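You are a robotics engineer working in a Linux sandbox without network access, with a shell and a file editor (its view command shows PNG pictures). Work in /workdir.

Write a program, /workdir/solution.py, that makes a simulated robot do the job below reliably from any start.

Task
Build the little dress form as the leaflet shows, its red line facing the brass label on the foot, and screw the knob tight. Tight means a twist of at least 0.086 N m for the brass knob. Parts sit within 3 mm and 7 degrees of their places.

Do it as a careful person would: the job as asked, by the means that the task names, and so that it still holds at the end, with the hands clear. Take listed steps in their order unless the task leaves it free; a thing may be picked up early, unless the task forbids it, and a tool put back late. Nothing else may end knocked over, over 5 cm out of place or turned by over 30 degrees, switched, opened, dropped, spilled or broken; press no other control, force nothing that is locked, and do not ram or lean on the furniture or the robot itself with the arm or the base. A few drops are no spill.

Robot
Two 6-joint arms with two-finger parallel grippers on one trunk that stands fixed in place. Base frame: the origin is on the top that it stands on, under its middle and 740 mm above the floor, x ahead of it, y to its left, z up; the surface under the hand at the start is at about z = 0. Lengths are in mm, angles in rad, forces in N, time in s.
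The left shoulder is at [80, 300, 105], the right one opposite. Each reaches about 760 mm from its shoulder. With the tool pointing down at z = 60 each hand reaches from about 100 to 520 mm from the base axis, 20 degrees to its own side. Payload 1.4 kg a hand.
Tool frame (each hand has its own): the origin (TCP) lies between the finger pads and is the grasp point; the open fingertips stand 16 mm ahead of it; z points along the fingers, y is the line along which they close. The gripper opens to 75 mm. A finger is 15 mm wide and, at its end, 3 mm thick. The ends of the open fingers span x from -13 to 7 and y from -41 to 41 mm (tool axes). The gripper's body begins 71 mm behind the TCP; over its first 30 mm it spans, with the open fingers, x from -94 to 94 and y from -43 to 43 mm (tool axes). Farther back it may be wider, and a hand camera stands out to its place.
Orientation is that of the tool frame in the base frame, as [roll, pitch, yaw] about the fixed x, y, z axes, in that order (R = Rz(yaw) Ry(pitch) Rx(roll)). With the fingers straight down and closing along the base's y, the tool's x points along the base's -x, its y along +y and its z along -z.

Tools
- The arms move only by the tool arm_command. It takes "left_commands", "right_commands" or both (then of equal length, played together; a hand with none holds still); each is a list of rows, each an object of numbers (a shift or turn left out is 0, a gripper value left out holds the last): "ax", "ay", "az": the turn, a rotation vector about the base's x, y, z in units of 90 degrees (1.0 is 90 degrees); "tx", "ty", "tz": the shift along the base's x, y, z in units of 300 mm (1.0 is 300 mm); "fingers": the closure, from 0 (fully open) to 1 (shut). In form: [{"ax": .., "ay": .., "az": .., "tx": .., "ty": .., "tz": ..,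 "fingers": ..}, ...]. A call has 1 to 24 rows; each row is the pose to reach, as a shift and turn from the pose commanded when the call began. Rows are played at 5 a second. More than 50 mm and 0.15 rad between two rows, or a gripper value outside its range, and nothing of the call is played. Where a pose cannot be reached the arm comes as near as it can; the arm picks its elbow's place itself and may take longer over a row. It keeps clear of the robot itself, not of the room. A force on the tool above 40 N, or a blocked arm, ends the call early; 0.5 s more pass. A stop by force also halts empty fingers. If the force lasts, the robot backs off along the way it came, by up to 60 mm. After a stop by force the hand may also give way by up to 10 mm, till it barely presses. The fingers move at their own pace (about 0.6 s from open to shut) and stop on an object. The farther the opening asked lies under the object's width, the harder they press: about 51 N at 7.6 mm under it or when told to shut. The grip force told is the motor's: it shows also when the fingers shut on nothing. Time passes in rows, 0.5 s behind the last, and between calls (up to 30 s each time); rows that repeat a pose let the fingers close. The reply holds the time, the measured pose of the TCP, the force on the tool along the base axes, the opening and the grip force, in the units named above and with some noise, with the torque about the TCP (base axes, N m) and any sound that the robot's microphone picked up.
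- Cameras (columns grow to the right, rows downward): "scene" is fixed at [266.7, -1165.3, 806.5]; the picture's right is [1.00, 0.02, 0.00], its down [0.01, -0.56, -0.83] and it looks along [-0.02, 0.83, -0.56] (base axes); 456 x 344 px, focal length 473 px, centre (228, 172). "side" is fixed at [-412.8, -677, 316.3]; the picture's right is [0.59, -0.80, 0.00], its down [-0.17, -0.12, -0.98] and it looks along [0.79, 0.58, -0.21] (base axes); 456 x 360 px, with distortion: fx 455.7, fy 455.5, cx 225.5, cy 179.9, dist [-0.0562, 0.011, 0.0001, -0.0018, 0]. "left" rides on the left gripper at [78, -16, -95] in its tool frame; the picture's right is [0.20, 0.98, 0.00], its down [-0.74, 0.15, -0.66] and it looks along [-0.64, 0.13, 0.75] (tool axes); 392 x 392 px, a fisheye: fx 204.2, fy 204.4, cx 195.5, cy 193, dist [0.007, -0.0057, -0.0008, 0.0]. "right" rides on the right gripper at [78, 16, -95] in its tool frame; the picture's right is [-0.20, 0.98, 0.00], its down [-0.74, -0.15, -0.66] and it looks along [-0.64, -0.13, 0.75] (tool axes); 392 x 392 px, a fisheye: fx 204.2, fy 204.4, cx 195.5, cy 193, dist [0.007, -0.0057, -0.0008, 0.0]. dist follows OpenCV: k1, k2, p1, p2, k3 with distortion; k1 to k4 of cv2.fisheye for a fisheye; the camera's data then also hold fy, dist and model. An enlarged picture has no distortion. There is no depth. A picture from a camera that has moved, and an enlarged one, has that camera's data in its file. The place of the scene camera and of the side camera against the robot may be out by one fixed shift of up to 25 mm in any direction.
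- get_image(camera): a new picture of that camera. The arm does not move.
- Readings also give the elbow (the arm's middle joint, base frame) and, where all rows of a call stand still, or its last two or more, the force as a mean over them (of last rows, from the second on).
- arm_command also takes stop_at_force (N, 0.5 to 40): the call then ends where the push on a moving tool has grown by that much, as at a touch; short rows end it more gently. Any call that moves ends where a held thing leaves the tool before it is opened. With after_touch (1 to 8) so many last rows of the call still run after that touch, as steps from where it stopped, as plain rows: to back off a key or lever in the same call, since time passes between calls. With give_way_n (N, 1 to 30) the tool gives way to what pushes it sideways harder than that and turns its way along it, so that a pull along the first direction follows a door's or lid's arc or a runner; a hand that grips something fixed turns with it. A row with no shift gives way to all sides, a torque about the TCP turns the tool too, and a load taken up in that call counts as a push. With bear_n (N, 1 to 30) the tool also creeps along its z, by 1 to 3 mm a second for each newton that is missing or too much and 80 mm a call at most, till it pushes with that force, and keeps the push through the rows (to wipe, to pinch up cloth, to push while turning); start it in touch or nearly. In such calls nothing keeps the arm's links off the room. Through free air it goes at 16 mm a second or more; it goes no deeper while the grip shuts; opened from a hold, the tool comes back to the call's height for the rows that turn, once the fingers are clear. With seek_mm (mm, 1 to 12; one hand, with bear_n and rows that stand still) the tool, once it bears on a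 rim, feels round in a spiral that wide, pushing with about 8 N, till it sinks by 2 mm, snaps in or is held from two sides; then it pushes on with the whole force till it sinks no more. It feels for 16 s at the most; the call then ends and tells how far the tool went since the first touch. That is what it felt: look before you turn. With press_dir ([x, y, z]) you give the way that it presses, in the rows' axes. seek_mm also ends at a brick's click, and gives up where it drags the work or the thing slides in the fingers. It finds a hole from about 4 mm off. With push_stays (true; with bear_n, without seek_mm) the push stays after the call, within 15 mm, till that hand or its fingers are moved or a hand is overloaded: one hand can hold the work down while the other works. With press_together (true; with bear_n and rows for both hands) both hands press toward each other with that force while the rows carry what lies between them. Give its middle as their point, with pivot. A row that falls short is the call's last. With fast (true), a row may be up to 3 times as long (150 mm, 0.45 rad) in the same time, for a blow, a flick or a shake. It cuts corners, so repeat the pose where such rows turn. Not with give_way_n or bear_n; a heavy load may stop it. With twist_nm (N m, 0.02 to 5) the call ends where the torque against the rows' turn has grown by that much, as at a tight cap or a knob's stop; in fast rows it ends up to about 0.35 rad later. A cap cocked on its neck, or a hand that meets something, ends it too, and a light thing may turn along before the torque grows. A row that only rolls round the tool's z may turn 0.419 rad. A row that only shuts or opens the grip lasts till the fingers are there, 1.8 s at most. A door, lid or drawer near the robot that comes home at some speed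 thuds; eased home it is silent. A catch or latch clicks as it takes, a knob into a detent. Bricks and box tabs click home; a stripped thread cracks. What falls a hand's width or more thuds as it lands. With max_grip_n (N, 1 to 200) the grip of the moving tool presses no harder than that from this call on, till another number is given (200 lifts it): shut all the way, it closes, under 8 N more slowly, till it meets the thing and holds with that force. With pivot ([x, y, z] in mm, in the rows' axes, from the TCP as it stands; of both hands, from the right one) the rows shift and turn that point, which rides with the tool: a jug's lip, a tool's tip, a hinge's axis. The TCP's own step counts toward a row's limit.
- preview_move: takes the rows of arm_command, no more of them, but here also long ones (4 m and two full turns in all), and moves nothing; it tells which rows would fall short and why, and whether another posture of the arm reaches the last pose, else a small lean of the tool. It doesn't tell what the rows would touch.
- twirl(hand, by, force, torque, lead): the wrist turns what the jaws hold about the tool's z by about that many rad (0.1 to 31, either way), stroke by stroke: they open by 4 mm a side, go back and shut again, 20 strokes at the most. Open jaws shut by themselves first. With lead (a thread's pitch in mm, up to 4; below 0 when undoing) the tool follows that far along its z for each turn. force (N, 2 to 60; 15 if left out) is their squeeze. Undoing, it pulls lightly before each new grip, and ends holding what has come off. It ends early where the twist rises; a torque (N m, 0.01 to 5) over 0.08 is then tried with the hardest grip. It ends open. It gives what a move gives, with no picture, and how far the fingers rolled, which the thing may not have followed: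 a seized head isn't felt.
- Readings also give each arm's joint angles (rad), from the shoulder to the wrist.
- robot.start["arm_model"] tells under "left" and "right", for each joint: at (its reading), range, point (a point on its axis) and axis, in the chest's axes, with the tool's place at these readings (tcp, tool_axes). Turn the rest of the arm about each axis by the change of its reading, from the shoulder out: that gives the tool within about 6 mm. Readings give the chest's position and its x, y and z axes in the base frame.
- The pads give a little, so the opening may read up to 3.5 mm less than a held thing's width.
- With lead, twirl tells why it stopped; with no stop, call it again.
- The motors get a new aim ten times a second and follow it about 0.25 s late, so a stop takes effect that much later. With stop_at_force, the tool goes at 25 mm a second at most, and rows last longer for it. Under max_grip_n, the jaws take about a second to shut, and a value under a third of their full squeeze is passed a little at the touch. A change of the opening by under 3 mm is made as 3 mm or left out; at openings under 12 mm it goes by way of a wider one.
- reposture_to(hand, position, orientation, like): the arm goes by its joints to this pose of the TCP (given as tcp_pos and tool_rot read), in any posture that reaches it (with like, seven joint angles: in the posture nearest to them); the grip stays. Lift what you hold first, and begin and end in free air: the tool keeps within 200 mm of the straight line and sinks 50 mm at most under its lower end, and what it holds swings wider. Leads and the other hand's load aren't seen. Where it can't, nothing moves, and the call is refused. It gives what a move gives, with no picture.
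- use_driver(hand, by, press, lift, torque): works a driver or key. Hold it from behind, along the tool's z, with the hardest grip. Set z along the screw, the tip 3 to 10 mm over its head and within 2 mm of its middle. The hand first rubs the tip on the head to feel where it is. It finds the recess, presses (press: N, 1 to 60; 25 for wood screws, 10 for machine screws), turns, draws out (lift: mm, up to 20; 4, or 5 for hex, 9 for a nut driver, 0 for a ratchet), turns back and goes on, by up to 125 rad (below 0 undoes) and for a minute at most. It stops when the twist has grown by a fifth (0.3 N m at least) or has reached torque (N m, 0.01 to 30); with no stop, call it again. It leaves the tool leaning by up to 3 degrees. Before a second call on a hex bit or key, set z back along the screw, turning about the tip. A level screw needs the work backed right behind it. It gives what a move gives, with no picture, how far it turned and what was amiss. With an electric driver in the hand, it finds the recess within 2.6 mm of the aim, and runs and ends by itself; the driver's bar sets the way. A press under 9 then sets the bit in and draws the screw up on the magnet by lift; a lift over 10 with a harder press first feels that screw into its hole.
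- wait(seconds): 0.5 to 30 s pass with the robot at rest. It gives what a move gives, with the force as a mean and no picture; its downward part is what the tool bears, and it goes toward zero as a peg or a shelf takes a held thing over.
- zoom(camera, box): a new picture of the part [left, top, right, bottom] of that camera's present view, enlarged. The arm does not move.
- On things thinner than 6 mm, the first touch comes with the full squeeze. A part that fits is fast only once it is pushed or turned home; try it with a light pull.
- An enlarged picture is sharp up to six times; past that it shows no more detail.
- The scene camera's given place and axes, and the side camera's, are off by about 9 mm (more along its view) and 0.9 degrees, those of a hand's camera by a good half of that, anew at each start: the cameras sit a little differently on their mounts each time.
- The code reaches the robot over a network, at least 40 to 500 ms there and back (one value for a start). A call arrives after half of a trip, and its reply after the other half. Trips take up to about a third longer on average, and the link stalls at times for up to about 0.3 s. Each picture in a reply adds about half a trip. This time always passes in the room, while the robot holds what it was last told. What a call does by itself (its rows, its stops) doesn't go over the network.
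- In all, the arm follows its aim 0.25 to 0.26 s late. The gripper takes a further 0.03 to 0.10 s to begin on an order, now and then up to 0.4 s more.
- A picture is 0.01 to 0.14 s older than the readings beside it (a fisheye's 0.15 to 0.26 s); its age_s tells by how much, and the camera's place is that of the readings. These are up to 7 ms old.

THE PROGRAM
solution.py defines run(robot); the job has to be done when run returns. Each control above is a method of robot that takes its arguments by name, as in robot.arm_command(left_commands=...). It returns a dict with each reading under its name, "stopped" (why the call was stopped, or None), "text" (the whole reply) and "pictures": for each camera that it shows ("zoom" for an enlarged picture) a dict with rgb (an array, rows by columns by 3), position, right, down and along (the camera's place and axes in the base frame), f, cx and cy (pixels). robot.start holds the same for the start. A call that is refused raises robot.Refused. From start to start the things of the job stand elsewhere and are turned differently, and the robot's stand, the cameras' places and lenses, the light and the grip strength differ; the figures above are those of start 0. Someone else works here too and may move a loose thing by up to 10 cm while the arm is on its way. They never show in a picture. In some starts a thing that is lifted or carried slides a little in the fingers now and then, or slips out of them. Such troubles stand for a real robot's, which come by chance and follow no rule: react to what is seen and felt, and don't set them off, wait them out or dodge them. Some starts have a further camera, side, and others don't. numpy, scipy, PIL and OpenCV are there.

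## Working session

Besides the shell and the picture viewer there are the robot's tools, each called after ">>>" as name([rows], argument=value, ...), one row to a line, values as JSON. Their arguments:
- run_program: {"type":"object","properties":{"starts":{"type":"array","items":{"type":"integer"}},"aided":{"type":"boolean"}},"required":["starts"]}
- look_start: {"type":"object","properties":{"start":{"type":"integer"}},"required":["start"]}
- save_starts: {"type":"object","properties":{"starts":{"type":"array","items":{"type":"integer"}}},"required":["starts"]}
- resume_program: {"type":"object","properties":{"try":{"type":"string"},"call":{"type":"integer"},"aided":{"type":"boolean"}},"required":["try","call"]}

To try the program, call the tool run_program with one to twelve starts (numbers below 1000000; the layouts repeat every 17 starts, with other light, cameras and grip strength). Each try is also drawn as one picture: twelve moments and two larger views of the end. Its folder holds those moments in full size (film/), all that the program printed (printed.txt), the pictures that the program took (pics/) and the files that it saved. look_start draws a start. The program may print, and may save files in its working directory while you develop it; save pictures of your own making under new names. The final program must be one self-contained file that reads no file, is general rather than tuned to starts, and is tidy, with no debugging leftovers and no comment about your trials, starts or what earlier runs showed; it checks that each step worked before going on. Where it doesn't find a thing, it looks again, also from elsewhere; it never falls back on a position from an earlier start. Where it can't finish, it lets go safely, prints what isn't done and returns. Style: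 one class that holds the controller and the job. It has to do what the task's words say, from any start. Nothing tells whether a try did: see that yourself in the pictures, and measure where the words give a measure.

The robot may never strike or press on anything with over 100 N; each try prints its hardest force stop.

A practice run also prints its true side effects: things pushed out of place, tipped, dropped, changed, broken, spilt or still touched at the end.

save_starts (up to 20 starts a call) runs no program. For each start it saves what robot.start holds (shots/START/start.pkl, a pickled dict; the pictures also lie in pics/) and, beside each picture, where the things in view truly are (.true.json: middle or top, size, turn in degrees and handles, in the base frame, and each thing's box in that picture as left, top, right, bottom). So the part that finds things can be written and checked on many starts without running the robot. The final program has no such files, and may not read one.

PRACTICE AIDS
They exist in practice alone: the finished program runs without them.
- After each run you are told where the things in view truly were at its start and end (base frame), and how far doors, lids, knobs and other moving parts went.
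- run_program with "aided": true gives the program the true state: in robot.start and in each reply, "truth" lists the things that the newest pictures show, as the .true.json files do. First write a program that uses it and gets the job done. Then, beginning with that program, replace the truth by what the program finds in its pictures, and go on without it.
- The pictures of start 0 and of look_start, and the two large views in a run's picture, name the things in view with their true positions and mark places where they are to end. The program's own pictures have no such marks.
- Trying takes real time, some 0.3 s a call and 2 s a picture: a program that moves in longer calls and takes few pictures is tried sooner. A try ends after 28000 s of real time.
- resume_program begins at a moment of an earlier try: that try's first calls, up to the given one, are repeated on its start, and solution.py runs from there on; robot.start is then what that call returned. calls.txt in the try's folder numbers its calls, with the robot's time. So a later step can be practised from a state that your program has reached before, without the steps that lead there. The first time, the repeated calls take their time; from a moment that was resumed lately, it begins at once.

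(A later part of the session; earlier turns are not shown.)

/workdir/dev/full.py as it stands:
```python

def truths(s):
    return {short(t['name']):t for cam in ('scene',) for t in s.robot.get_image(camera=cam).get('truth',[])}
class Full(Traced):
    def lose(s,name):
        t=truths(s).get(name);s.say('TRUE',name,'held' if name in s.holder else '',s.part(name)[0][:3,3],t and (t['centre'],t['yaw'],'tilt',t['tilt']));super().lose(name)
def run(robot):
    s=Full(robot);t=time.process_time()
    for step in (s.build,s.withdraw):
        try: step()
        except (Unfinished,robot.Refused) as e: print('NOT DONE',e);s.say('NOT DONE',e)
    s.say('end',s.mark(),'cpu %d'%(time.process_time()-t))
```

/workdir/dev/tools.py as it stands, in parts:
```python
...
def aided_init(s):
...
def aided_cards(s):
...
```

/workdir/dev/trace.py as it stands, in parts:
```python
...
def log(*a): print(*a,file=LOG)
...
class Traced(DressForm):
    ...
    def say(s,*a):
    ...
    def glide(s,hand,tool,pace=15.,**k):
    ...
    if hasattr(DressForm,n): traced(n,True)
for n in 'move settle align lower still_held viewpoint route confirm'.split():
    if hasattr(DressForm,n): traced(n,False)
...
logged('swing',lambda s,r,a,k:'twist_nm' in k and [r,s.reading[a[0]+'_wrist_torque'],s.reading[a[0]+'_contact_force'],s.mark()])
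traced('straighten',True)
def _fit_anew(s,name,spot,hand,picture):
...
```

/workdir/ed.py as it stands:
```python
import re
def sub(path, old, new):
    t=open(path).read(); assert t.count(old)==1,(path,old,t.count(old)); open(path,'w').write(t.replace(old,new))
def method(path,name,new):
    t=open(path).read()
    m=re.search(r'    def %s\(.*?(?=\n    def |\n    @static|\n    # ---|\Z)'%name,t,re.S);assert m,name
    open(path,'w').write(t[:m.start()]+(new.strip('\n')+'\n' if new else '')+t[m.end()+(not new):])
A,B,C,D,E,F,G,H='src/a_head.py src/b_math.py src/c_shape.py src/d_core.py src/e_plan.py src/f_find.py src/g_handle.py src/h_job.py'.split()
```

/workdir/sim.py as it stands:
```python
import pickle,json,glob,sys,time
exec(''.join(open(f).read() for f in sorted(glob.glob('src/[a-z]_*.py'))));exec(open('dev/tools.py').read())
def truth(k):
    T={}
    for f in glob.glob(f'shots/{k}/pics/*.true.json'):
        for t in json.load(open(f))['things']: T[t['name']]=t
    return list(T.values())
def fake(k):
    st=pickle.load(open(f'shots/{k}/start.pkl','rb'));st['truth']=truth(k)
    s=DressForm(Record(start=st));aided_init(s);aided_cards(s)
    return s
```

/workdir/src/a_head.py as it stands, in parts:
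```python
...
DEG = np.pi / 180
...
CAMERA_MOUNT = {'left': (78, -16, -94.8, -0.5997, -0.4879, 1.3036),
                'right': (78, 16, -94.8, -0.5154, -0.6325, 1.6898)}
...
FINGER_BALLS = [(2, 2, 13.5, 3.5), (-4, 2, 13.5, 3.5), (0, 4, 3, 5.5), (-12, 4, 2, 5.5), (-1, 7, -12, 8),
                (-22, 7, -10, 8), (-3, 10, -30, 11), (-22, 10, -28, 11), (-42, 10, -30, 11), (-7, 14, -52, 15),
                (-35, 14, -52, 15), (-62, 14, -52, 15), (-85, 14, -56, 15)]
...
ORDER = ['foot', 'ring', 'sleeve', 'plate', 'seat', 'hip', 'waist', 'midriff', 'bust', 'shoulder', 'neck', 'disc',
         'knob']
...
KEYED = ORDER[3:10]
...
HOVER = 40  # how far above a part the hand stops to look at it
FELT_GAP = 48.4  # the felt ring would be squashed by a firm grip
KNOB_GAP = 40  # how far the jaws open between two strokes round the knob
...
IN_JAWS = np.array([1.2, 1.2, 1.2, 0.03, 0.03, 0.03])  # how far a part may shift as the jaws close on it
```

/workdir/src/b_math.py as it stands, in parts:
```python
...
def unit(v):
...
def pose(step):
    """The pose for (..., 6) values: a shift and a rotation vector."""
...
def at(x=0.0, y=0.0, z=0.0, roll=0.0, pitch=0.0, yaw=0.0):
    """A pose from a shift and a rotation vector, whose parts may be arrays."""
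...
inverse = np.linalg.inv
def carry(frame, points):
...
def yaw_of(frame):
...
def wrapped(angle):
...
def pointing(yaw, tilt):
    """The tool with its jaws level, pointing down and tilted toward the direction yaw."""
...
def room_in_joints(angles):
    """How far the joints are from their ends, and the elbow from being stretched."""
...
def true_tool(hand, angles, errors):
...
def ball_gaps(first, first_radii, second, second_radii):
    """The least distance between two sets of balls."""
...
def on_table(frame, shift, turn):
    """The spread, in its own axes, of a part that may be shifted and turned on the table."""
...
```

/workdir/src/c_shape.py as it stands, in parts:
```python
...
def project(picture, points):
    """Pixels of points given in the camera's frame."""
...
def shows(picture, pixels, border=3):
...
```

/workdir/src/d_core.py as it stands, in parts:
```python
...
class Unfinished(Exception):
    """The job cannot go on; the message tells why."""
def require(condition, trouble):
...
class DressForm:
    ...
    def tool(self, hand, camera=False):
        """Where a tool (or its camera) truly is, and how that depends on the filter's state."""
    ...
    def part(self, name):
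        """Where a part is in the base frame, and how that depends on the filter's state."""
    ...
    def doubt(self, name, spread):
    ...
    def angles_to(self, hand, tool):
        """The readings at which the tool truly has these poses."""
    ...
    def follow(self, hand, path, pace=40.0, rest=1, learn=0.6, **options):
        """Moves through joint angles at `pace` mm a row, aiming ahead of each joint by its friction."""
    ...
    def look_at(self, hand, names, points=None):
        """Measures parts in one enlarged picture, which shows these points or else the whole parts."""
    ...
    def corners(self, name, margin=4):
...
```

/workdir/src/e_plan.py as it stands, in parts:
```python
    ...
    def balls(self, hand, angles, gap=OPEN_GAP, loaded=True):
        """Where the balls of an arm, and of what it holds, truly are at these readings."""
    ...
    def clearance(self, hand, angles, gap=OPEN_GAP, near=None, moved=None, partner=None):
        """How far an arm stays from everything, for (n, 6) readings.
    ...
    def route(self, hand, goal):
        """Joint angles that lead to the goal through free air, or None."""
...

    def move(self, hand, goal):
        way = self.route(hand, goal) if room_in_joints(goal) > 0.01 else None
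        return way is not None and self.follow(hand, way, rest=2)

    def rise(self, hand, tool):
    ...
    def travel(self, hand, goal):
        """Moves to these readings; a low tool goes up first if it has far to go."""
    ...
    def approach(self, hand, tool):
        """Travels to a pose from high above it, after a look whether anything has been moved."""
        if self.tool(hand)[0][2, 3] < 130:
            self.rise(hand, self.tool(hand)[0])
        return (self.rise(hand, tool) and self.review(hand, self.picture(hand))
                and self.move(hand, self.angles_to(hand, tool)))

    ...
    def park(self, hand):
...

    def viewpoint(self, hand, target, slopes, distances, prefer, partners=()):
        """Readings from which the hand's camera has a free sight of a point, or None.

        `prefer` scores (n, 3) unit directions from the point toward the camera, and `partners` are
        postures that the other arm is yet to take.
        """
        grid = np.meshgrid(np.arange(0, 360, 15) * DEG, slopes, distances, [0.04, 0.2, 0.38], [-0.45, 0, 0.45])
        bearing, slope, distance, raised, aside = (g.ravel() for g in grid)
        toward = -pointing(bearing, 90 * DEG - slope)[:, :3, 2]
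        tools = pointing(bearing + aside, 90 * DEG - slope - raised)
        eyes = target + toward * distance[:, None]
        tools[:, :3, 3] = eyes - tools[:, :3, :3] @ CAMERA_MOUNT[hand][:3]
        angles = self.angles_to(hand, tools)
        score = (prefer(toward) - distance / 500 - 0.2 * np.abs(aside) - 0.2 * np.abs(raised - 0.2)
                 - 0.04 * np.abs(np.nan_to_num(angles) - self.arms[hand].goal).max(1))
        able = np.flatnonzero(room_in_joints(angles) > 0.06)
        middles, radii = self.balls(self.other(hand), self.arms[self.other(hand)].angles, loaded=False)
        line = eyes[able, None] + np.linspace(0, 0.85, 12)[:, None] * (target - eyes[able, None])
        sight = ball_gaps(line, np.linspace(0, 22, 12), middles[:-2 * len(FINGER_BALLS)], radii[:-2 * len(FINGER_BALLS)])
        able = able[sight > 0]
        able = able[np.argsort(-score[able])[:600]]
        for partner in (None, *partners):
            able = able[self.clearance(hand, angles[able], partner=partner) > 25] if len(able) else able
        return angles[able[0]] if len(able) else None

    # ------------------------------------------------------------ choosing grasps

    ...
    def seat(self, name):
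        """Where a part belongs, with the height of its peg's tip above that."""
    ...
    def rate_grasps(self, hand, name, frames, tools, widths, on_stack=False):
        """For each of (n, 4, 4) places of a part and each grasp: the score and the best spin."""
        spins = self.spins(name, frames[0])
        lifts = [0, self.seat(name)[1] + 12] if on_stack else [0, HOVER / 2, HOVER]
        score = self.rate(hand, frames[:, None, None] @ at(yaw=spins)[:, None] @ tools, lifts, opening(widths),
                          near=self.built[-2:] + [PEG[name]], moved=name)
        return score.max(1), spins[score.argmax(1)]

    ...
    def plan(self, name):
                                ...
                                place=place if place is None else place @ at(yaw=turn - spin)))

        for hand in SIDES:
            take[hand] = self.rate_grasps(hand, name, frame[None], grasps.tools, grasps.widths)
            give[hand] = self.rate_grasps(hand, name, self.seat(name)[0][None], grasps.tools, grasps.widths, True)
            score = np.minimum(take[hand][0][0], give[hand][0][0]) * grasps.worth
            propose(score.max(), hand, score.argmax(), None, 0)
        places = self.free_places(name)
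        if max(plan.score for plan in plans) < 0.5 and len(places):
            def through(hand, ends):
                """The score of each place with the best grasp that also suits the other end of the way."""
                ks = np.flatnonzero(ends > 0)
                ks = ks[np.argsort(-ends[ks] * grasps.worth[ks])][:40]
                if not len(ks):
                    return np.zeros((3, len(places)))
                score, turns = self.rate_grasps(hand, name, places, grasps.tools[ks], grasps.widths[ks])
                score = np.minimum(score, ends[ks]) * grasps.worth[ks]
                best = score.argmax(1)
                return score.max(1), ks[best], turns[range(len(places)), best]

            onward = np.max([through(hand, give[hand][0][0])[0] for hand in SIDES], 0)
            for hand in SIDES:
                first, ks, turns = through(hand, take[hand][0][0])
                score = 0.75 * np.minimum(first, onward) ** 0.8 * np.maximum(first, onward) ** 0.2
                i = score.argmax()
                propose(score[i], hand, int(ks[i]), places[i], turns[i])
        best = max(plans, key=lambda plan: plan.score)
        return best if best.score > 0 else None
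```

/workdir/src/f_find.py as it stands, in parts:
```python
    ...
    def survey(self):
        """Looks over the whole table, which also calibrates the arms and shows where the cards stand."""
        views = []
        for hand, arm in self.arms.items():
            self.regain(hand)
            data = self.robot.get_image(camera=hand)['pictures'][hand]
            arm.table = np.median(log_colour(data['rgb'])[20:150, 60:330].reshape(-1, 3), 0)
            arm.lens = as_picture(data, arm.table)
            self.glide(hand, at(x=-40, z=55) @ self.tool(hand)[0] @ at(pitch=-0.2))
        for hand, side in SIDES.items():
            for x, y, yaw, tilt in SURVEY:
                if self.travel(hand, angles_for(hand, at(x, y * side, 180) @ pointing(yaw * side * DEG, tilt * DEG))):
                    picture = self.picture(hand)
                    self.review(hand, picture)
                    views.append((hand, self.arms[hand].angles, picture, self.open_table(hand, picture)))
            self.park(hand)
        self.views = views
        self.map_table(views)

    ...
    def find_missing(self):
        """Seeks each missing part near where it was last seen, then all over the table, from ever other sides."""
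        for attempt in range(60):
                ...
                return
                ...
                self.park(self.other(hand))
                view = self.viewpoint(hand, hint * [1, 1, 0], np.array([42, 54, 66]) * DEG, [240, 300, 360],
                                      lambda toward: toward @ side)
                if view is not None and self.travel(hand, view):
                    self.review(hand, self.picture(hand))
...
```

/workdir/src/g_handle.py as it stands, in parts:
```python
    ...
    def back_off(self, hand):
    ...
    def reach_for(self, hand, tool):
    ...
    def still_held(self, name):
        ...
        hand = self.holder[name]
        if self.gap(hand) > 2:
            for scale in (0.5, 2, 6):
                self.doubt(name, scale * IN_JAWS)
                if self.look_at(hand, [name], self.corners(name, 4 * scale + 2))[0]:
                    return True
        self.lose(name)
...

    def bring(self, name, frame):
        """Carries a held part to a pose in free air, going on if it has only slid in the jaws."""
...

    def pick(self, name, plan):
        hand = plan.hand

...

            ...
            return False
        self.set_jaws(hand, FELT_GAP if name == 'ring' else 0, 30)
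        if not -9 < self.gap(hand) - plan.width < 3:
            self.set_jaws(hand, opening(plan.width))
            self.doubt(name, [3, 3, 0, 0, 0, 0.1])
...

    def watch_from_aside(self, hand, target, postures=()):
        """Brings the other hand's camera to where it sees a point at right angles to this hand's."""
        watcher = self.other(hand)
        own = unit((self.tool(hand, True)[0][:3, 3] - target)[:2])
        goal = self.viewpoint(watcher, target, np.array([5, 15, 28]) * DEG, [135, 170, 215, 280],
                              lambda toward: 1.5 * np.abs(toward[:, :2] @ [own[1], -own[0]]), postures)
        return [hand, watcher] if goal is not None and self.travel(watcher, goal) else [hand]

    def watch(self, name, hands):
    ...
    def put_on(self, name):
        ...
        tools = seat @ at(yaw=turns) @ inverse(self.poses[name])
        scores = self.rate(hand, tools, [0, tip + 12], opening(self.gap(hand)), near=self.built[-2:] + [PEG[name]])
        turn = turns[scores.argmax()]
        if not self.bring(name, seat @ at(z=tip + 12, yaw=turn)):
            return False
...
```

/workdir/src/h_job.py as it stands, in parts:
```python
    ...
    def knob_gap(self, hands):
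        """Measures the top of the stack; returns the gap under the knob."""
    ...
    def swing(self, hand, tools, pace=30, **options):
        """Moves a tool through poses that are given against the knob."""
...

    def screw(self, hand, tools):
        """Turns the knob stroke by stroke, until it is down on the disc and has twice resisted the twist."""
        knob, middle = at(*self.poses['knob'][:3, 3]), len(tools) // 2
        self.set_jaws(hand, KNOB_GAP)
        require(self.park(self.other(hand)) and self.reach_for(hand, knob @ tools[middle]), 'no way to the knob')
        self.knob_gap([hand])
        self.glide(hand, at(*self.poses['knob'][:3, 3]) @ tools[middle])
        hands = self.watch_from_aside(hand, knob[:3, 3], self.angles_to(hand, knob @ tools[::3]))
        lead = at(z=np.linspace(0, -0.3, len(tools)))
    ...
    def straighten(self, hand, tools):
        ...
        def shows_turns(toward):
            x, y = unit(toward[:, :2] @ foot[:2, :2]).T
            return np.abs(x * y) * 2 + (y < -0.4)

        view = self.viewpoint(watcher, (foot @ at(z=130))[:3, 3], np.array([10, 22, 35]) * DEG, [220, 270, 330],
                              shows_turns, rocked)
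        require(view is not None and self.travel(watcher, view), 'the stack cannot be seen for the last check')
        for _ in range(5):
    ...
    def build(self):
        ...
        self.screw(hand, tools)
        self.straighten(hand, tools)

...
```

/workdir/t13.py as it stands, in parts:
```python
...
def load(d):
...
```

```bash
cd /workdir && python - <<'E'
from ed import *
sub(A,"FELT_GAP =","ARRIVAL = 25  # how far above its peg's tip a carried part stops\nFELT_GAP =")
sub(E,"self.seat(name)[1] + 12]","self.seat(name)[1] + ARRIVAL]")
sub(G,"[0, tip + 12], opening","[0, tip + ARRIVAL], opening")
sub(G,"at(z=tip + 12, yaw=turn)","at(z=tip + ARRIVAL, yaw=turn)")
sub(E,"""    def move(self, hand, goal):
        way = self.route(hand, goal) if room_in_joints(goal) > 0.01 else None
        return way is not None and self.follow(hand, way, rest=2)
""","""    def move(self, hand, goal, pace=40.0):
        way = self.route(hand, goal) if room_in_joints(goal) > 0.01 else None
        return way is not None and self.follow(hand, way, pace, rest=2)
""")
sub(E,"and self.move(hand, self.angles_to(hand, tool)))","and self.move(hand, self.angles_to(hand, tool), 22))")
sub(G,"""        if self.gap(hand) > 2:
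            for scale in (0.5, 2, 6):
                self.doubt(name, scale * IN_JAWS)
                if self.look_at(hand, [name], self.corners(name, 4 * scale + 2))[0]:
""","""        if self.gap(hand) > 2 and self.reading[hand + '_finger_force'] > 0.5:
            for scale in (0.5, 2, 6):
                self.doubt(name, scale * IN_JAWS)
                if self.measure(name, hand, self.picture(hand, self.corners(name, 4 * scale + 2)), 0.7):
""")
sub(G,"""        self.set_jaws(hand, FELT_GAP if name == 'ring' else 0, 30)
        if not -9 < self.gap(hand) - plan.width < 3:
""","""        if not (self.close_on_felt(hand) if name == 'ring' else self.close_on(hand, plan.width)):
""")
sub(G,"""    def pick(self, name, plan):""","""    def close_on(self, hand, width):
        self.set_jaws(hand, 0, 30)
        return -9 < self.gap(hand) - width < 3

    def close_on_felt(self, hand):
        \"\"\"Seeks the opening at which the ring is held, but not squashed so that its bore would bind.\"\"\"
        gap = FELT_GAP
        for _ in range(8):
            self.set_jaws(hand, gap, 30)
            excess = self.reading[hand + '_finger_force'] - 2.1
            if abs(excess) < 0.9:
                return True
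            gap += np.clip(excess / 3, -0.6, 0.6)
            self.set_jaws(hand, FELT_GAP + 10)
        return False

    def pick(self, name, plan):""")
sub(F,"        self.views = views\n","")
E
cat >> dev/trace.py <<'E'
_move=Traced.move
def _move2(s,hand,goal,pace=40.):
    r=_move(s,hand,goal,pace)
    if r:
        e=s.arms[hand].errors;d=(true_tool(hand,s.arms[hand].angles,e)-true_tool(hand,goal,e))[:3,3]
        if np.linalg.norm(d)>7: s.say('arrive',hand,d)
    return r
Traced.move=_move2
E
cat > t15.py <<'E'
import sys
exec(open('sim.py').read())
class Dry(DressForm):
    def send(s,hand,aims,fingers=None,**o):
        arm=s.arms[hand];arm.aim=aims[-1];arm.angles=aims[-1]-np.where(arm.heading>0,arm.lag[1],arm.lag[0]);s.calls+=1
        if 'twist_nm' in o:
            s.strokes+=1;s.reading[hand+'_wrist_torque']=[0,0,0.3*(s.strokes>5)]
        return True
    def regain(s,hand): a=s.arms[hand];a.aim=a.goal=a.angles
    def press(s,hand,direction,rows,force):
        a=s.arms[hand];d=min(rows*3,6 if rows==2 and force==2 else 99)
        n=[n for n in s.holder if s.holder[n]==hand]
        if n: d=min(d,(inverse(s.seat(n[0])[0])@s.part(n[0])[0])[2,3]+.1)
        if rows==2 and force==2: d=5
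        q=s.angles_to(hand,at(*d*direction)@s.tool(hand)[0]);a.angles=a.goal=a.aim=q;return d
    def picture(s,hand,points=None): s.pics+=1
    def measure(s,*a,**k): return True
    def review(s,*a): return True
    def close_on(s,hand,width): s.reading[hand+'_finger_gap']=width-2;s.reading[hand+'_finger_force']=30;return True
    def close_on_felt(s,hand): return s.close_on(hand,50)
    def set_jaws(s,hand,gap,force=200): s.reading[hand+'_finger_gap']=max(gap,20 if force<100 else 0);return True
    def plan(s,name):
        p=super().plan(name);s.log.append('%s%s:%.2f'%(name[:3],'' if p is None else p.hand[0]+('>' if p.place is not None else ''),p.score if p else 0));return p
    def move(s,hand,goal,pace=40.):
        r=super().move(hand,goal,pace)
        if not r and room_in_joints(goal)>.01: s.log.append('noroute-'+sys._getframe(1).f_code.co_name)
        return r
    def watch_from_aside(s,*a):
        r=super().watch_from_aside(*a)
        if len(r)<2: s.log.append('NOWATCH')
        return r
    def twists(s,hand): s.tw+=1;return np.full(7,0.2 if s.tw==1 else 0)
for k in map(int,sys.argv[1:]):
    st=pickle.load(open(f'shots/{k}/start.pkl','rb'));st['truth']=truth(k)
    s=Dry(Record(start=st));aided_init(s);aided_cards(s);s.calls=s.pics=s.strokes=s.tw=0;s.log=[];t=time.time()
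    for f in (s.build,s.withdraw):
        try: f()
        except Unfinished as e: s.log.append('NOT DONE '+str(e))
    print(k,s.calls,s.pics,'%ds'%(time.time()-t),' '.join(s.log),flush=True)
E
(python t15.py 0 1 2 3 4 5 6 7 8 > v/o1 2>&1 &  python t15.py 9 10 11 12 13 14 15 16 > v/o2 2>&1; wait); cat v/o1 v/o2 | cut -c1-420
```

```text
0 265 191 12s rinr:1.00 slel:0.99 plar:0.98 seal:0.62 hipr>:0.66 hipr:0.89 wair>:0.54 wair:0.89 midr>:0.66 midr:0.89 busl>:0.69 busr:0.98 shor:0.88 necr:0.97 disl>:0.73 disr:0.97 knor:0.61
1 252 185 11s rinl:0.99 sler:0.99 plar:0.96 seal:0.64 hipr>:0.66 hipr:0.89 wail:0.70 midr>:0.21 midr:0.97 busl>:0.68 busr:0.96 shol>:0.69 shor:0.92 necl:0.89 disl:0.97 knol:0.52
2 253 185 10s rinl:1.00 slel:0.99 plal:0.96 seal:0.95 hipr>:0.71 hipl:0.96 wail:0.87 midr>:0.70 midl:0.96 busl>:0.65 busl:0.88 shor>:0.70 shol:0.93 necl:0.94 disl:0.86 knol:0.86
3 224 158 10s rinr:0.99 slel:0.97 plar:0.91 NOWATCH seal>:0.69 sear:0.93 NOWATCH hipr:0.86 NOWATCH wair:0.72 NOWATCH midl>:0.52 midl:0.64 busl:0.51 shor>:0.42 shol:0.51 necl:0.36 disl:0.27 knol:0.91 NOWATCH NOT DONE the stack cannot be seen for the last check
4 238 179 8s rinr:0.99 slel:0.80 plar:0.91 seal:0.93 hipr>:0.68 hipl:0.91 wail:0.93 midr>:0.67 midl:0.91 busl:0.87 shol:0.52 necl:0.78 disl>:0.62 disl:0.80 knor:0.97
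5 320 198 21s rinr:0.93 sler:0.94 plal:0.92 seal:0.91 hipr>:0.54 hipl:0.96 wair:0.66 midr>:0.70 midl:0.97 busl:0.92 shor>:0.44 shor:0.52 necl>:0.15 necl>:0.15 necl>:0.15 necl>:0.15 necl>:0.15 necl>:0.15 necl>:0.15 necl>:0.15 necl>:0.15 necl>:0.15 necl>:0.15 necl>:0.15 NOT DONE the neck does not go on
6 253 167 11s rinr:1.00 sler:0.98 plar:0.99 seal:0.90 hipr:0.89 NOWATCH wail>:0.71 wair:0.95 NOWATCH midr:0.84 NOWATCH busl>:0.69 busr:0.93 NOWATCH shor:0.88 NOWATCH necr>:0.34 necl:0.37 disl>:0.26 disl:0.27 knol>:0.36 knor:0.93 NOWATCH NOT DONE the stack cannot be seen for the last check
7 239 179 14s rinl:0.99 sler:0.98 plar:0.94 seal:0.86 hipr:0.94 wail:0.89 midl>:0.52 midl:0.88 busl:0.64 shor>:0.44 shol:0.53 necl:0.53 disl:0.56 knor>:0.57 knol:0.95
8 237 179 11s rinr:0.99 slel:0.79 plal:0.94 seal:0.89 hipl:0.95 wail>:0.67 wair:0.89 midl:0.95 busl>:0.53 busl:0.66 shol>:0.64 shol:0.86 necl:0.37 disl:0.27 knol:0.98
9 212 167 10s rinr:0.80 slel:1.00 plar:0.89 seal:0.67 hipr:0.67 wail>:0.71 wair:0.95 midr:0.93 busr:0.91 shor:0.50 necr:0.94 disr:0.95 knol:0.82
10 45 33 1s rinr:0.99 sler:0.98 plar:0.90 NOWATCH sea:0.00 NOT DONE neither hand can bring the seat to the stack
11 239 179 15s rinr:0.99 slel:0.94 plar:0.83 seal>:0.68 sear:0.94 hipr:0.94 wail:0.61 midr:0.94 busl:0.87 shor>:0.69 shol:0.92 necr:0.97 disr:0.74 knol>:0.59 knor:0.94
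12 265 191 16s rinl:0.99 slel:0.99 plal:0.63 seal:0.90 hipr>:0.64 hipr:0.88 wail>:0.69 wair:0.96 midr:0.93 busl>:0.69 busr:0.94 shor>:0.71 shor:0.95 necr:0.96 disl:0.97 knol>:0.63 knol:0.98
13 249 185 10s rinl:1.00 slel:1.00 plar:0.89 seal:0.74 hipl>:0.54 hipl:0.68 wail>:0.54 wail:0.68 midl:0.66 busl:0.67 shol>:0.44 shol:0.52 necl:0.87 disl>:0.70 disl:0.93 knol:0.54
14 239 179 12s rinr:1.00 slel:0.99 plal:0.68 seal:0.89 hipr:0.87 wair:0.93 midr>:0.51 midl:0.63 busl>:0.53 busl:0.67 shol:0.47 necl:0.97 disl:0.97 knol>:0.58 knor:0.96
15 239 179 8s rinr:0.99 slel:0.99 plar:0.91 seal:0.91 hipl:0.75 wair>:0.70 wail:0.93 midr:0.60 busl>:0.65 busl:0.87 shor>:0.67 shol:0.91 necl:0.96 disl:0.94 knor:0.96
16 267 191 10s rinl:0.99 slel:0.99 plar>:0.69 plal:0.99 seal:0.63 hipr>:0.70 hipl:0.94 wair>:0.71 wail:0.95 midl:0.92 busl>:0.66 busl:0.88 shor>:0.70 shol:0.99 necl:0.95 disl:0.97 knor:0.95
```

```bash
cd /workdir && cat > t16.py <<'E'
exec(open('sim.py').read())
for k in range(17):
    s=fake(k);f=s.poses['foot'];print(k,f[:2,3],'%.0f'%(yaw_of(f)/DEG),'cards',[(int(a),int(b),int(c)) for a,b,c in s.cards if b-150<f[1,3]<c+150][:3])
s=fake(10)
for n in ORDER: print(n,s.poses[n][:3,3],'%.0f'%(yaw_of(s.poses[n])/DEG))
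print(np.array(s.cards))
E
python t16.py
```

```text
0 [ 349. -125.] 43 cards [(581, -218, -158), (578, -278, -218)]
1 [261.  35.] -140 cards [(546, 161, 265), (570, -64, -5), (561, -124, -64)]
2 [324. 233.] -167 cards [(542, 349, 454), (539, 244, 349)]
3 [221. 195.] -150 cards [(568, 323, 428), (568, 219, 323), (569, -2, 57)]
4 [407.  90.] 19 cards [(520, 178, 283), (535, -68, -8)]
5 [440. -38.] -46 cards [(548, 102, 207), (566, -144, -84), (565, -204, -144)]
6 [185. 157.] -109 cards [(564, 231, 335)]
7 [379.  25.] 87 cards [(553, 137, 242), (546, -101, -41), (548, -161, -101)]
8 [401.   4.] -15 cards [(576, -78, -18), (573, -138, -78), (569, -198, -138)]
9 [ 318. -103.] 5 cards [(556, 16, 120), (560, -132, -72), (565, -192, -132)]
10 [134. 128.] -157 cards [(512, 260, 364), (530, 1, 61), (530, -58, 1)]
11 [325. -13.] -88 cards [(460, -181, -121), (486, 83, 188)]
12 [184. -38.] 40 cards [(462, 110, 214), (480, -131, -71), (478, -191, -131)]
13 [298. 233.] -90 cards [(562, 314, 419), (562, 210, 314)]
14 [392. 109.] 81 cards [(546, -29, 30), (545, -89, -29)]
15 [274. 119.] -2 cards [(508, 257, 362), (508, 153, 257), (513, -6, 53)]
16 [377. 244.] 0 cards [(566, 294, 399), (568, 189, 294)]
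foot [134. 128.   0.] -157
ring [ 330. -180.    0.] -92
sleeve [267.  74.   0.] -105
plate [372. -41.   0.] -35
seat [244. 582.   0.] -34
hip [ 438. -158.    0.] -77
waist [273. 269.   0.] -77
midriff [342. 110.   0.] 116
bust [421. 450.   0.] 180
shoulder [182. -29.   0.] -55
neck [424. 114.   0.] -75
disc [160. 255.   0.] -74
knob [470.53  74.97  11.  ] 125
[[ 512.5  575.   680. ]
 [ 512.5  470.   575. ]
 [ 512.5  365.   470. ]
 [ 512.5  260.   365. ]
 [ 531.     2.    62. ]
 [ 531.   -58.     2. ]
 [ 531.  -118.   -58. ]
 [ 531.  -178.  -118. ]]
```

```bash
cd /workdir && python - <<'E'
from ed import *
sub(A,"ARRIVAL = 25  # how far above its peg's tip a carried part stops\n","ARRIVAL = np.array([26, 21, 16, 12])  # how far above its peg's tip a carried part stops, if the arm reaches that high\n")
sub(E,"self.seat(name)[1] + ARRIVAL]","self.seat(name)[1] + ARRIVAL[-1]]")
sub(G,"[0, tip + ARRIVAL], opening","[0, tip + ARRIVAL[-1]], opening")
sub(G,"""        if not self.bring(name, seat @ at(z=tip + ARRIVAL, yaw=turn)):
            return False
        hands = self.watch_from_aside(hand, carry(seat, np.array([[0, 0, tip]]))[0])
""","""        stops = seat @ at(z=tip + ARRIVAL, yaw=turn)
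        room = room_in_joints(self.angles_to(hand, stops @ inverse(self.poses[name])))
        if not self.bring(name, stops[np.argmax(room.clip(max=0.05))]):
            return False
        hands = self.watch_from_aside(hand, (seat @ at(z=tip))[:3, 3])
""")
method(E,'viewpoint','''
    def viewpoint(self, hand, points, slopes, distances, prefer, partners=()):
        """Readings from which the hand's camera has a free sight of all the points, or None.

        It looks down and stands off within the limits `slopes` and `distances`.  `prefer` scores (n, 3) unit
        directions toward the camera, and `partners` are postures that the other arm is yet to take.
        """
        arm, other = self.arms[hand], self.other(hand)
        limits = np.array([(-np.pi, np.pi), np.radians(slopes), distances, (-2, 2), (-0.6, 0.6), (0, 0.35)])
        bearing, slope, distance, roll, aside, raised = self.random.uniform(*limits.T, (20000, 6)).T
        sights = at(*points.mean(0)) @ pointing(bearing, 90 * DEG - slope) @ at(z=-distance, yaw=roll)
        eyes = sights @ at(roll=aside, pitch=raised)
        tools = eyes @ at(*np.negative(CAMERA_MOUNT[hand][:3]))
        angles = self.angles_to(hand, tools)
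        score = (prefer(-sights[:, :3, 2]) - distance / 500 - 0.15 * np.abs(aside) - 0.05 * np.abs(roll)
                 - 0.04 * np.abs(np.nan_to_num(angles) - arm.goal).max(1))
        able = np.flatnonzero(room_in_joints(angles) > 0.06)
        shown = shows(arm.lens, project(arm.lens, carry(inverse(tools[able] @ pose(CAMERA_MOUNT[hand])), points)), 15)
        seen = carry(inverse(eyes[able]), points)
        able = able[(shown & (seen[..., 0] > -0.5 * seen[..., 2])).all(1)]  # the fingers hide what lies lower
        able = able[np.argsort(-score[able])[:1200]]
        middles, radii = (part[:-2 * len(FINGER_BALLS)] for part in self.balls(other, self.arms[other].angles, loaded=False))
        for point in points:
            line = eyes[able, None, :3, 3] + np.linspace(0, 0.85, 12)[:, None] * (point - eyes[able, None, :3, 3])
            able = able[ball_gaps(line, np.linspace(0, 10, 12), middles, radii) > 0]
        for partner in (None, *partners):
            able = able[self.clearance(hand, angles[able], partner=partner) > 25] if len(able) else able
        return angles[able[0]] if len(able) else None
''')
sub(G,"""        goal = self.viewpoint(watcher, target, np.array([5, 15, 28]) * DEG, [135, 170, 215, 280],
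                              lambda toward: 1.5 * np.abs(toward[:, :2] @ [own[1], -own[0]]), postures)
""","""        goal = self.viewpoint(watcher, target + np.array([[0, 0, -25], [0, 0, 20]]), (3, 55), (130, 420),
                              lambda toward: 1.5 * np.abs(toward[:, :2] @ [own[1], -own[0]]), postures)
""")
sub(H,"""        view = self.viewpoint(watcher, (foot @ at(z=130))[:3, 3], np.array([10, 22, 35]) * DEG, [220, 270, 330],
                              shows_turns, rocked)
""","""        view = self.viewpoint(watcher, (foot @ at(z=[10, 120, 230]))[:, :3, 3], (5, 50), (220, 460), shows_turns, rocked)
""")
sub(H,"return np.abs(x * y) * 2 + (y < -0.4)","return np.abs(x * y) * 2 + (y < -0.4) - toward[:, 2]")
sub(F,"""                view = self.viewpoint(hand, hint * [1, 1, 0], np.array([42, 54, 66]) * DEG, [240, 300, 360],
                                      lambda toward: toward @ side)
""","""                view = self.viewpoint(hand, hint[None] * [1, 1, 0], (42, 66), (240, 360), lambda toward: toward @ side)
""")
sub(E,"""        if max(plan.score for plan in plans) < 0.5 and len(places):
""","""        direct = max(plan.score for plan in plans)
        if direct < 0.5 and len(places):
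""")
sub(E,"np.maximum(first, onward) ** 0.2\n","np.maximum(first, onward) ** 0.2 * (onward > 1.3 * direct)\n")
sub('t15.py',"s.calls=s.pics","s.wall=680;s.calls=s.pics")
sub('t15.py',"""        if len(r)<2: s.log.append('NOWATCH')
""","""        if len(r)<2: s.log.append('NOWATCH')
        else:
            u,v=[s.tool(h,True)[0][:3,3]-a[1] for h in r];s.log.append('(%d %d %d)'%(np.linalg.norm(v),np.arcsin(unit(v)[2])/DEG,np.arccos(unit(u[:2])@unit(v[:2]))/DEG))
""")
E
(python t15.py 0 1 2 3 4 5 6 7 8 > v/o1 2>&1 &  python t15.py 9 10 11 12 13 14 15 16 > v/o2 2>&1; wait); cat v/o1 v/o2 | cut -c1-520
```

```text
0 269 191 16s rinr:1.00 (149 6 106) slel:0.99 (184 4 96) plar:0.98 (166 4 82) seal:0.62 (164 11 96) hipr>:0.66 hipr:0.89 (171 2 88) wair>:0.54 wair:0.89 (129 11 100) midr>:0.66 midr:0.89 (147 10 92) busl>:0.69 busr:0.98 (152 3 104) shor:0.88 (144 7 96) necr:0.98 (153 9 84) disl>:0.74 disr:0.98 (140 3 88) knor:0.61 (139 10 101) (130 6 101)
1 255 185 12s rinl:0.99 (217 2 103) sler:0.99 (160 18 85) plar:0.96 (211 14 104) seal:0.73 (149 17 103) hipr>:0.66 hipr:0.89 (172 3 92) wail:0.70 (136 2 94) midr>:0.21 midr:0.97 (141 4 89) busl>:0.68 busr:0.96 (144 6 99) shol>:0.70 shor:0.93 (173 5 90) necl:0.90 (159 2 97) disl:0.97 (135 10 95) knol:0.52 (145 10 98) (139 3 90)
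2 256 185 14s rinl:1.00 (181 10 84) slel:0.99 (157 13 87) plal:0.96 (176 8 79) seal:0.95 (222 4 94) hipr>:0.71 hipl:0.96 (226 2 92) wail:0.87 (159 4 78) midr>:0.70 midl:0.96 (188 7 79) busl>:0.65 busl:0.88 (156 4 77) shor>:0.70 shol:0.93 (149 4 76) necl:0.95 (134 4 97) disl:0.88 (133 7 86) knol:0.86 (136 5 82) (175 18 94)
3 223 171 11s rinr:0.99 (260 18 81) slel:0.97 (155 12 87) plar:0.91 (183 11 101) seal:0.82 (226 8 97) hipr:0.86 (163 2 95) wair:0.90 (154 7 94) midl>:0.53 midl:0.65 (139 2 77) busl:0.57 (137 3 87) shor>:0.43 shol:0.51 (154 8 94) necl:0.56 (160 3 84) disl:0.59 (134 15 86) knol:0.91 (144 2 94) (147 11 109) NOT DONE the stack cannot be seen for the last check
4 239 179 11s rinr:0.99 (143 9 86) slel:0.80 (140 5 76) plar:0.91 (211 14 83) seal:0.93 (241 2 88) hipr>:0.68 hipl:0.91 (221 6 80) wail:0.93 (247 8 82) midr>:0.67 midr:0.92 (169 3 81) busl:0.87 (241 7 79) shol:0.67 (218 4 85) necl:0.97 (156 9 99) disl>:0.71 disl:0.97 (144 7 89) knor:0.97 (132 7 101) (162 2 89)
5 244 179 13s rinr:0.93 (170 15 84) sler:0.94 (223 5 92) plal:0.92 (210 7 90) seal:0.91 (180 5 95) hipr>:0.54 hipl:0.96 (219 4 78) wail:0.86 (142 2 101) midr>:0.70 midl:0.98 (169 13 91) busl:0.92 (158 5 97) shor>:0.59 shol:0.75 (189 4 83) necr:0.36 (133 3 91) disr:0.27 (134 5 86) knor:0.92 (133 8 80) (157 8 97)
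6 247 173 10s rinr:1.00 (135 34 131) sler:0.98 (144 37 112) plar:0.99 (142 36 110) seal:0.90 (234 10 105) hipr:0.89 (176 37 123) wail>:0.71 wair:0.95 (133 19 141) midr:0.94 (151 23 108) busl>:0.70 busr:0.93 (181 30 125) shor:0.88 NOWATCH necl:0.54 (144 10 88) disl>:0.46 disl:0.56 (135 10 94) knol>:0.36 knor:0.93 (132 7 123) NOWATCH NOT DONE the stack cannot be seen for the last check
7 242 179 15s rinl:0.99 (227 6 100) sler:0.98 (166 11 94) plar:0.94 (145 12 90) seal:0.86 (149 12 88) hipr:0.94 (193 7 82) wail:0.89 (188 5 87) midl>:0.52 midl:0.87 (133 7 102) busl:0.89 (143 9 105) shol>:0.57 shor:0.72 (172 6 84) necl:0.85 (153 10 91) disl:0.87 (148 6 94) knor>:0.57 knol:0.95 (139 6 85) (147 4 88)
8 239 179 11s rinr:0.99 (156 5 95) slel:0.80 (177 5 86) plal:0.94 (218 2 94) seal:0.90 (186 5 98) hipl:0.95 (165 3 95) wail>:0.69 wair:0.90 (178 3 82) midl:0.96 (153 2 100) busl>:0.54 busl:0.69 (136 8 93) shol>:0.64 shol:0.86 (141 5 90) necl:0.37 (136 2 77) disl:0.39 (151 8 89) knol:0.98 (158 4 94) (139 6 82)
9 204 161 9s rinr:0.81 (179 14 95) slel:1.00 (139 2 90) plar:0.89 (172 6 89) seal:0.85 (199 4 80) hipr:0.86 (155 4 102) wail:0.51 (181 5 87) midr:0.93 (155 3 97) busr:0.91 (205 4 89) shor:0.68 (152 3 89) necr:0.94 (153 9 91) disr:0.96 (132 4 78) knol:0.82 (145 10 98) (141 3 99)
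10 230 168 12s rinr:0.99 (238 17 111) sler:0.98 (238 5 115) plar:0.90 (145 34 106) seal:0.70 (244 9 116) hipr:0.89 (153 14 121) wail:0.68 (141 17 93) midr:0.66 (135 16 144) busl>:0.54 busl:0.68 (140 21 95) shor>:0.45 shor:0.53 NOWATCH necr:0.68 NOWATCH disl>:0.55 disr:0.70 NOWATCH knol:0.51 (170 10 91) (188 45 89) NOT DONE the stack cannot be seen for the last check
11 228 170 13s rinr:0.99 (156 5 97) slel:0.94 (173 6 97) plar:0.83 (145 12 94) seal:0.52 noroute-travel NOWATCH hipr:0.94 (157 10 98) wail:0.61 (216 5 82) midr:0.94 (139 2 90) busl:0.89 (164 3 94) shor>:0.69 shol:0.93 (213 2 100) necr:0.97 (143 6 90) disl:0.97 (134 15 99) knol>:0.59 knor:0.94 (132 11 88) (168 7 93)
12 270 191 13s rinl:0.99 (253 11 91) slel:0.99 (210 16 94) plal:0.63 (161 15 114) seal:0.90 (154 2 104) hipr>:0.64 hipr:0.86 (200 9 87) wail>:0.69 wair:0.96 (162 9 84) midr:0.93 (131 8 97) busl>:0.69 busr:0.94 (143 15 87) shor>:0.71 shor:0.97 (172 8 80) necr:0.96 (134 5 105) disl:0.98 (151 8 109) knol>:0.63 knol:0.98 (132 11 102) (171 12 101)
13 228 173 10s rinl:1.00 (190 2 83) slel:1.00 (136 17 90) plar:0.89 (205 26 83) seal:0.85 (132 4 75) hipl:0.55 (268 9 96) wail>:0.54 wail:0.68 (147 5 85) midl:0.66 (139 3 91) busl:0.68 (135 6 97) shol>:0.44 shol:0.52 (204 6 97) necl:0.87 (134 4 95) disl:0.68 (133 7 84) knol:0.54 (141 4 83) (162 5 96)
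14 242 179 15s rinr:1.00 (182 11 87) slel:0.99 (157 13 94) plal:0.68 (218 2 88) seal:0.89 (198 4 91) hipr:0.87 (133 12 92) wair:0.93 (150 2 80) midr>:0.61 midr:0.80 (156 6 96) busl>:0.54 busl:0.68 (136 8 88) shol:0.48 (151 12 72) necl:0.97 (135 17 89) disl:0.97 (140 5 86) knol>:0.58 knor:0.96 (159 2 82) (141 5 100)
15 243 179 10s rinr:0.99 (143 9 95) slel:0.99 (131 16 110) plar:0.91 (181 14 87) seal:0.91 (186 5 86) hipl:0.75 (166 6 102) wair>:0.70 wail:0.93 (214 4 91) midl:0.62 (207 7 97) busl>:0.66 busl:0.89 (177 10 97) shor>:0.67 shol:0.93 (166 2 91) necl:0.97 (145 2 94) disl:0.95 (144 7 95) knor:0.96 (139 5 92) (143 3 98)
16 270 191 14s rinl:0.99 (181 10 82) slel:0.99 (169 10 79) plar>:0.69 plal:0.99 (232 4 82) seal:0.93 (225 3 89) hipr>:0.70 hipl:0.94 (160 16 94) wair>:0.71 wail:0.95 (216 5 84) midl:0.92 (217 4 98) busl>:0.66 busl:0.88 (229 3 91) shor>:0.70 shol:0.99 (141 5 74) necl:0.95 (155 4 101) disl:0.97 (138 5 95) knor:0.95 (159 2 90) (183 11 91)
```

```bash
cd /workdir && python - <<'E'
from ed import *
t=open(E).read()
t=t.replace('''    def viewpoint(self, hand, points, slopes, distances, prefer, partners=()):
        """Readings from which the hand's camera has a free sight of all the points, or None.
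''','''    def take_view(self, hand, points, slopes, distances, prefer, partners=()):
        """Brings a hand's camera to where it has a free sight of all the points; false if there is no such place.
''')
a=t.index("        able = able[np.argsort(-score[able])[:1200]]");b=t.index("    # ------------------------------------------------------------ choosing grasps")
t=t[:a]+'''        able = able[np.argsort(-score[able])]
        middles, radii = (part[:-2 * len(FINGER_BALLS)] for part in self.balls(other, self.arms[other].angles, loaded=False))
        for point in points:
            line = eyes[able, None, :3, 3] + np.linspace(0, 0.85, 12)[:, None] * (point - eyes[able, None, :3, 3])
            able = able[ball_gaps(line, np.linspace(0, 10, 12), middles, radii) > 0]
        for first in range(0, len(able), 150):
            some = able[first:first + 150]
            free = np.min([self.clearance(hand, angles[some], partner=partner) for partner in (None, *partners)], 0) > 22
            if free.any() and self.travel(hand, angles[some[free.argmax()]]):
                return True
        return False

'''+t[b:]
open(E,'w').write(t)
method(G,'watch_from_aside','''
    def watch_from_aside(self, hand, target, postures=()):
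        """Brings the other hand's camera to see a point at right angles to this hand's; returns the hands that see it."""
        across = unit(np.cross(self.tool(hand, True)[0][:3, 3] - target, [0, 0, 1]))
        found = self.take_view(self.other(hand), target + np.array([[0, 0, -25], [0, 0, 20]]), (-25, 60), (125, 420),
                               lambda toward: 1.5 * np.abs(toward @ across) + toward[:, 2].clip(max=0.1), postures)
        return [hand, self.other(hand)] if found else [hand]
''')
sub(F,"""                view = self.viewpoint(hand, hint[None] * [1, 1, 0], (42, 66), (240, 360), lambda toward: toward @ side)
                if view is not None and self.travel(hand, view):
""","""                if self.take_view(hand, hint[None] * [1, 1, 0], (42, 66), (240, 360), lambda toward: toward @ side):
""")
sub(H,"""        knob, middle = at(*self.poses['knob'][:3, 3]), len(tools) // 2
        self.set_jaws(hand, KNOB_GAP)
        require(self.park(self.other(hand)) and self.reach_for(hand, knob @ tools[middle]), 'no way to the knob')
        self.knob_gap([hand])
        self.glide(hand, at(*self.poses['knob'][:3, 3]) @ tools[middle])
""","""        knob, middle = at(*self.poses['knob'][:3, 3]), len(tools) // 2
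        self.go_to_knob(hand, tools[middle])
""")
sub(H,"""    def screw(self, hand, tools):""","""    def go_to_knob(self, hand, tool):
        self.set_jaws(hand, KNOB_GAP)
        self.park(self.other(hand))
        require(self.reach_for(hand, at(*self.poses['knob'][:3, 3]) @ tool), 'there is no way to the knob')
        self.knob_gap([hand])
        self.glide(hand, at(*self.poses['knob'][:3, 3]) @ tool)

    def screw(self, hand, tools):""")
method(H,'twists','''
    def twists(self, hands):
        """Measures the whole stack from aside; returns by how much each keyed part is turned against the foot."""
        foot = self.poses['foot']

        def shows_turns(toward):
            x, y = unit(toward[:, :2] @ foot[:2, :2]).T
            return np.abs(x * y) * 2 + (y < -0.4) - np.abs(toward[:, 2] - 0.35)

        for hand in hands:
            if self.take_view(hand, (foot @ at(z=[10, 120, 230]))[:, :3, 3], (5, 50), (220, 420), shows_turns):
                self.doubt('foot', on_table(foot, 1, 0.04))
                for name in KEYED:
                    self.doubt(name, [0.6, 0.6, 0.05, 0.002, 0.002, 0.1])
                if all([all(self.look_at(hand, names)) for names in (['foot'], KEYED[:3], KEYED[3:5], KEYED[5:])]):
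                    turns = np.array([yaw_of(inverse(self.poses['foot']) @ self.poses[name]) for name in KEYED])
                    return wrapped(2 * turns) / 2
            self.park(hand)
        raise Unfinished('the stack cannot be seen for the last check')
''')
method(H,'straighten','''
    def straighten(self, hand, tool):
        """Screwing twists the stack by the play of its tenons; rocking the knob less and less takes that out."""
        for _ in range(6):
            self.back_off(hand)
            self.park(hand)
            turns = self.twists([self.other(hand), hand] * 3)
            if np.abs(turns).max() < 4 * DEG:
                return
            self.go_to_knob(hand, tool)
            self.knob_gap([hand])
            self.swing(hand, tool[None], 4)
            self.set_jaws(hand, 0, 10)
            stops = np.array([turns[-1], 13 * DEG, -9 * DEG, 4.5 * DEG, 0]) - turns[-1]
            for first, last in zip(stops, stops[1:]):
                self.swing(hand, at(yaw=np.linspace(first, last, 8)[1:]) @ tool, learn=0)
            self.set_jaws(hand, KNOB_GAP)
            self.swing(hand, at(yaw=np.linspace(stops[-1], 0, 5)) @ tool)
        raise Unfinished('the sections are not in line')
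''')
sub(H,"self.straighten(hand, tools)","self.straighten(hand, tools[len(tools) // 2])")
sub('t15.py',"def twists(s,hand): s.tw+=1;return","def twists(s,hand): super().twists(hand);s.tw+=1;return")
sub('dev/trace.py',"still_held viewpoint route","still_held take_view route")
E
(python t15.py 3 6 10 11 0 1 2 4 5 > v/o1 2>&1 &  python t15.py 7 8 9 12 13 14 15 16 > v/o2 2>&1; wait); head -4 v/o1 | cut -c1-560; cat v/o1 v/o2 | grep -E 'NOT|NOW|nor|Err|line' | cut -c1-20
```

```text
3 236 181 12s rinr:0.99 (232 7 77) slel:0.97 (138 5 77) plar:0.91 (136 4 106) seal:0.82 (201 1 84) hipr:0.86 (127 22 98) wair:0.90 (144 7 88) midl>:0.53 midl:0.65 (127 12 96) busl:0.57 (138 5 90) shor>:0.43 shol:0.51 (152 7 89) necl:0.56 (140 7 81) disl:0.59 (126 1 107) knol:0.91 (137 8 77) (142 -10 123)
6 258 187 11s rinr:1.00 (164 41 109) sler:0.98 (124 40 105) plar:0.99 (241 28 132) seal:0.90 (224 5 120) hipr:0.89 (180 40 116) wail>:0.71 wair:0.95 (138 37 119) midr:0.94 (126 38 120) busl>:0.70 busr:0.93 NOWATCH shor:0.88 NOWATCH necl:0.54 (149 7 92) disl>:0.46 disl:0.56 (175 8 96) knol>:0.36 knor:0.93 (127 5 100) (184 23 135)
10 243 181 14s rinr:0.99 (176 37 85) sler:0.98 (240 24 113) plar:0.90 (256 10 104) seal:0.70 (204 7 124) hipr:0.89 (151 32 112) wail:0.68 noroute-travel noroute-travel (269 5 115) midr:0.66 (164 11 153) busl>:0.54 busl:0.68 (154 5 120) shor>:0.45 shor:0.53 NOWATCH necr:0.68 (126 -20 138) disl>:0.55 disr:0.70 NOWATCH knol:0.51 (126 8 88) (165 25 144)
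11 234 181 16s rinr:0.99 (190 12 83) slel:0.94 (138 5 104) plar:0.83 (242 5 94) seal:0.52 (177 3 92) hipr:0.94 (216 4 91) wail:0.61 (177 1 85) midr:0.94 (152 6 96) busl:0.89 (129 10 100) shor>:0.69 shol:0.93 (171 9 97) necr:0.97 (134 3 93) disl:0.97 (136 13 102) knol>:0.59 knor:0.94 (129 8 97) (134 7 108)
6 258 187 11s rinr:1
10 243 181 14s rinr:
11 234 181 16s rinr:
0 276 199 12s rinr:1
4 245 187 11s rinr:0
5 250 187 14s rinr:0
7 251 187 14s rinl:0
14 249 187 13s rinr:
15 250 187 10s rinr:
16 276 199 14s rinl:
```

```bash
cd /workdir && cat v/o1 v/o2 | sed -E 's/\([-0-9 ]+\)//g; s/[a-z]{4}>?:[01]\.[0-9]+//g; s/ +/ /g' | cut -c1-200
```

```text
3 236 181 12s 
6 258 187 11s NOWATCH NOWATCH 
10 243 181 14s noroute-travel noroute-travel NOWATCH NOWATCH 
11 234 181 16s 
0 276 199 12s 
1 260 193 12s 
2 261 193 15s 
4 245 187 11s 
5 250 187 14s 
7 251 187 14s 
8 247 187 11s 
9 209 169 8s 
12 275 199 13s 
13 232 181 10s 
14 249 187 13s 
15 250 187 10s 
16 276 199 14s 
```

```bash
cd /workdir && ./mk dev/tools.py dev/trace.py dev/full.py && python -c "import solution"
```

```text
(no output)
```

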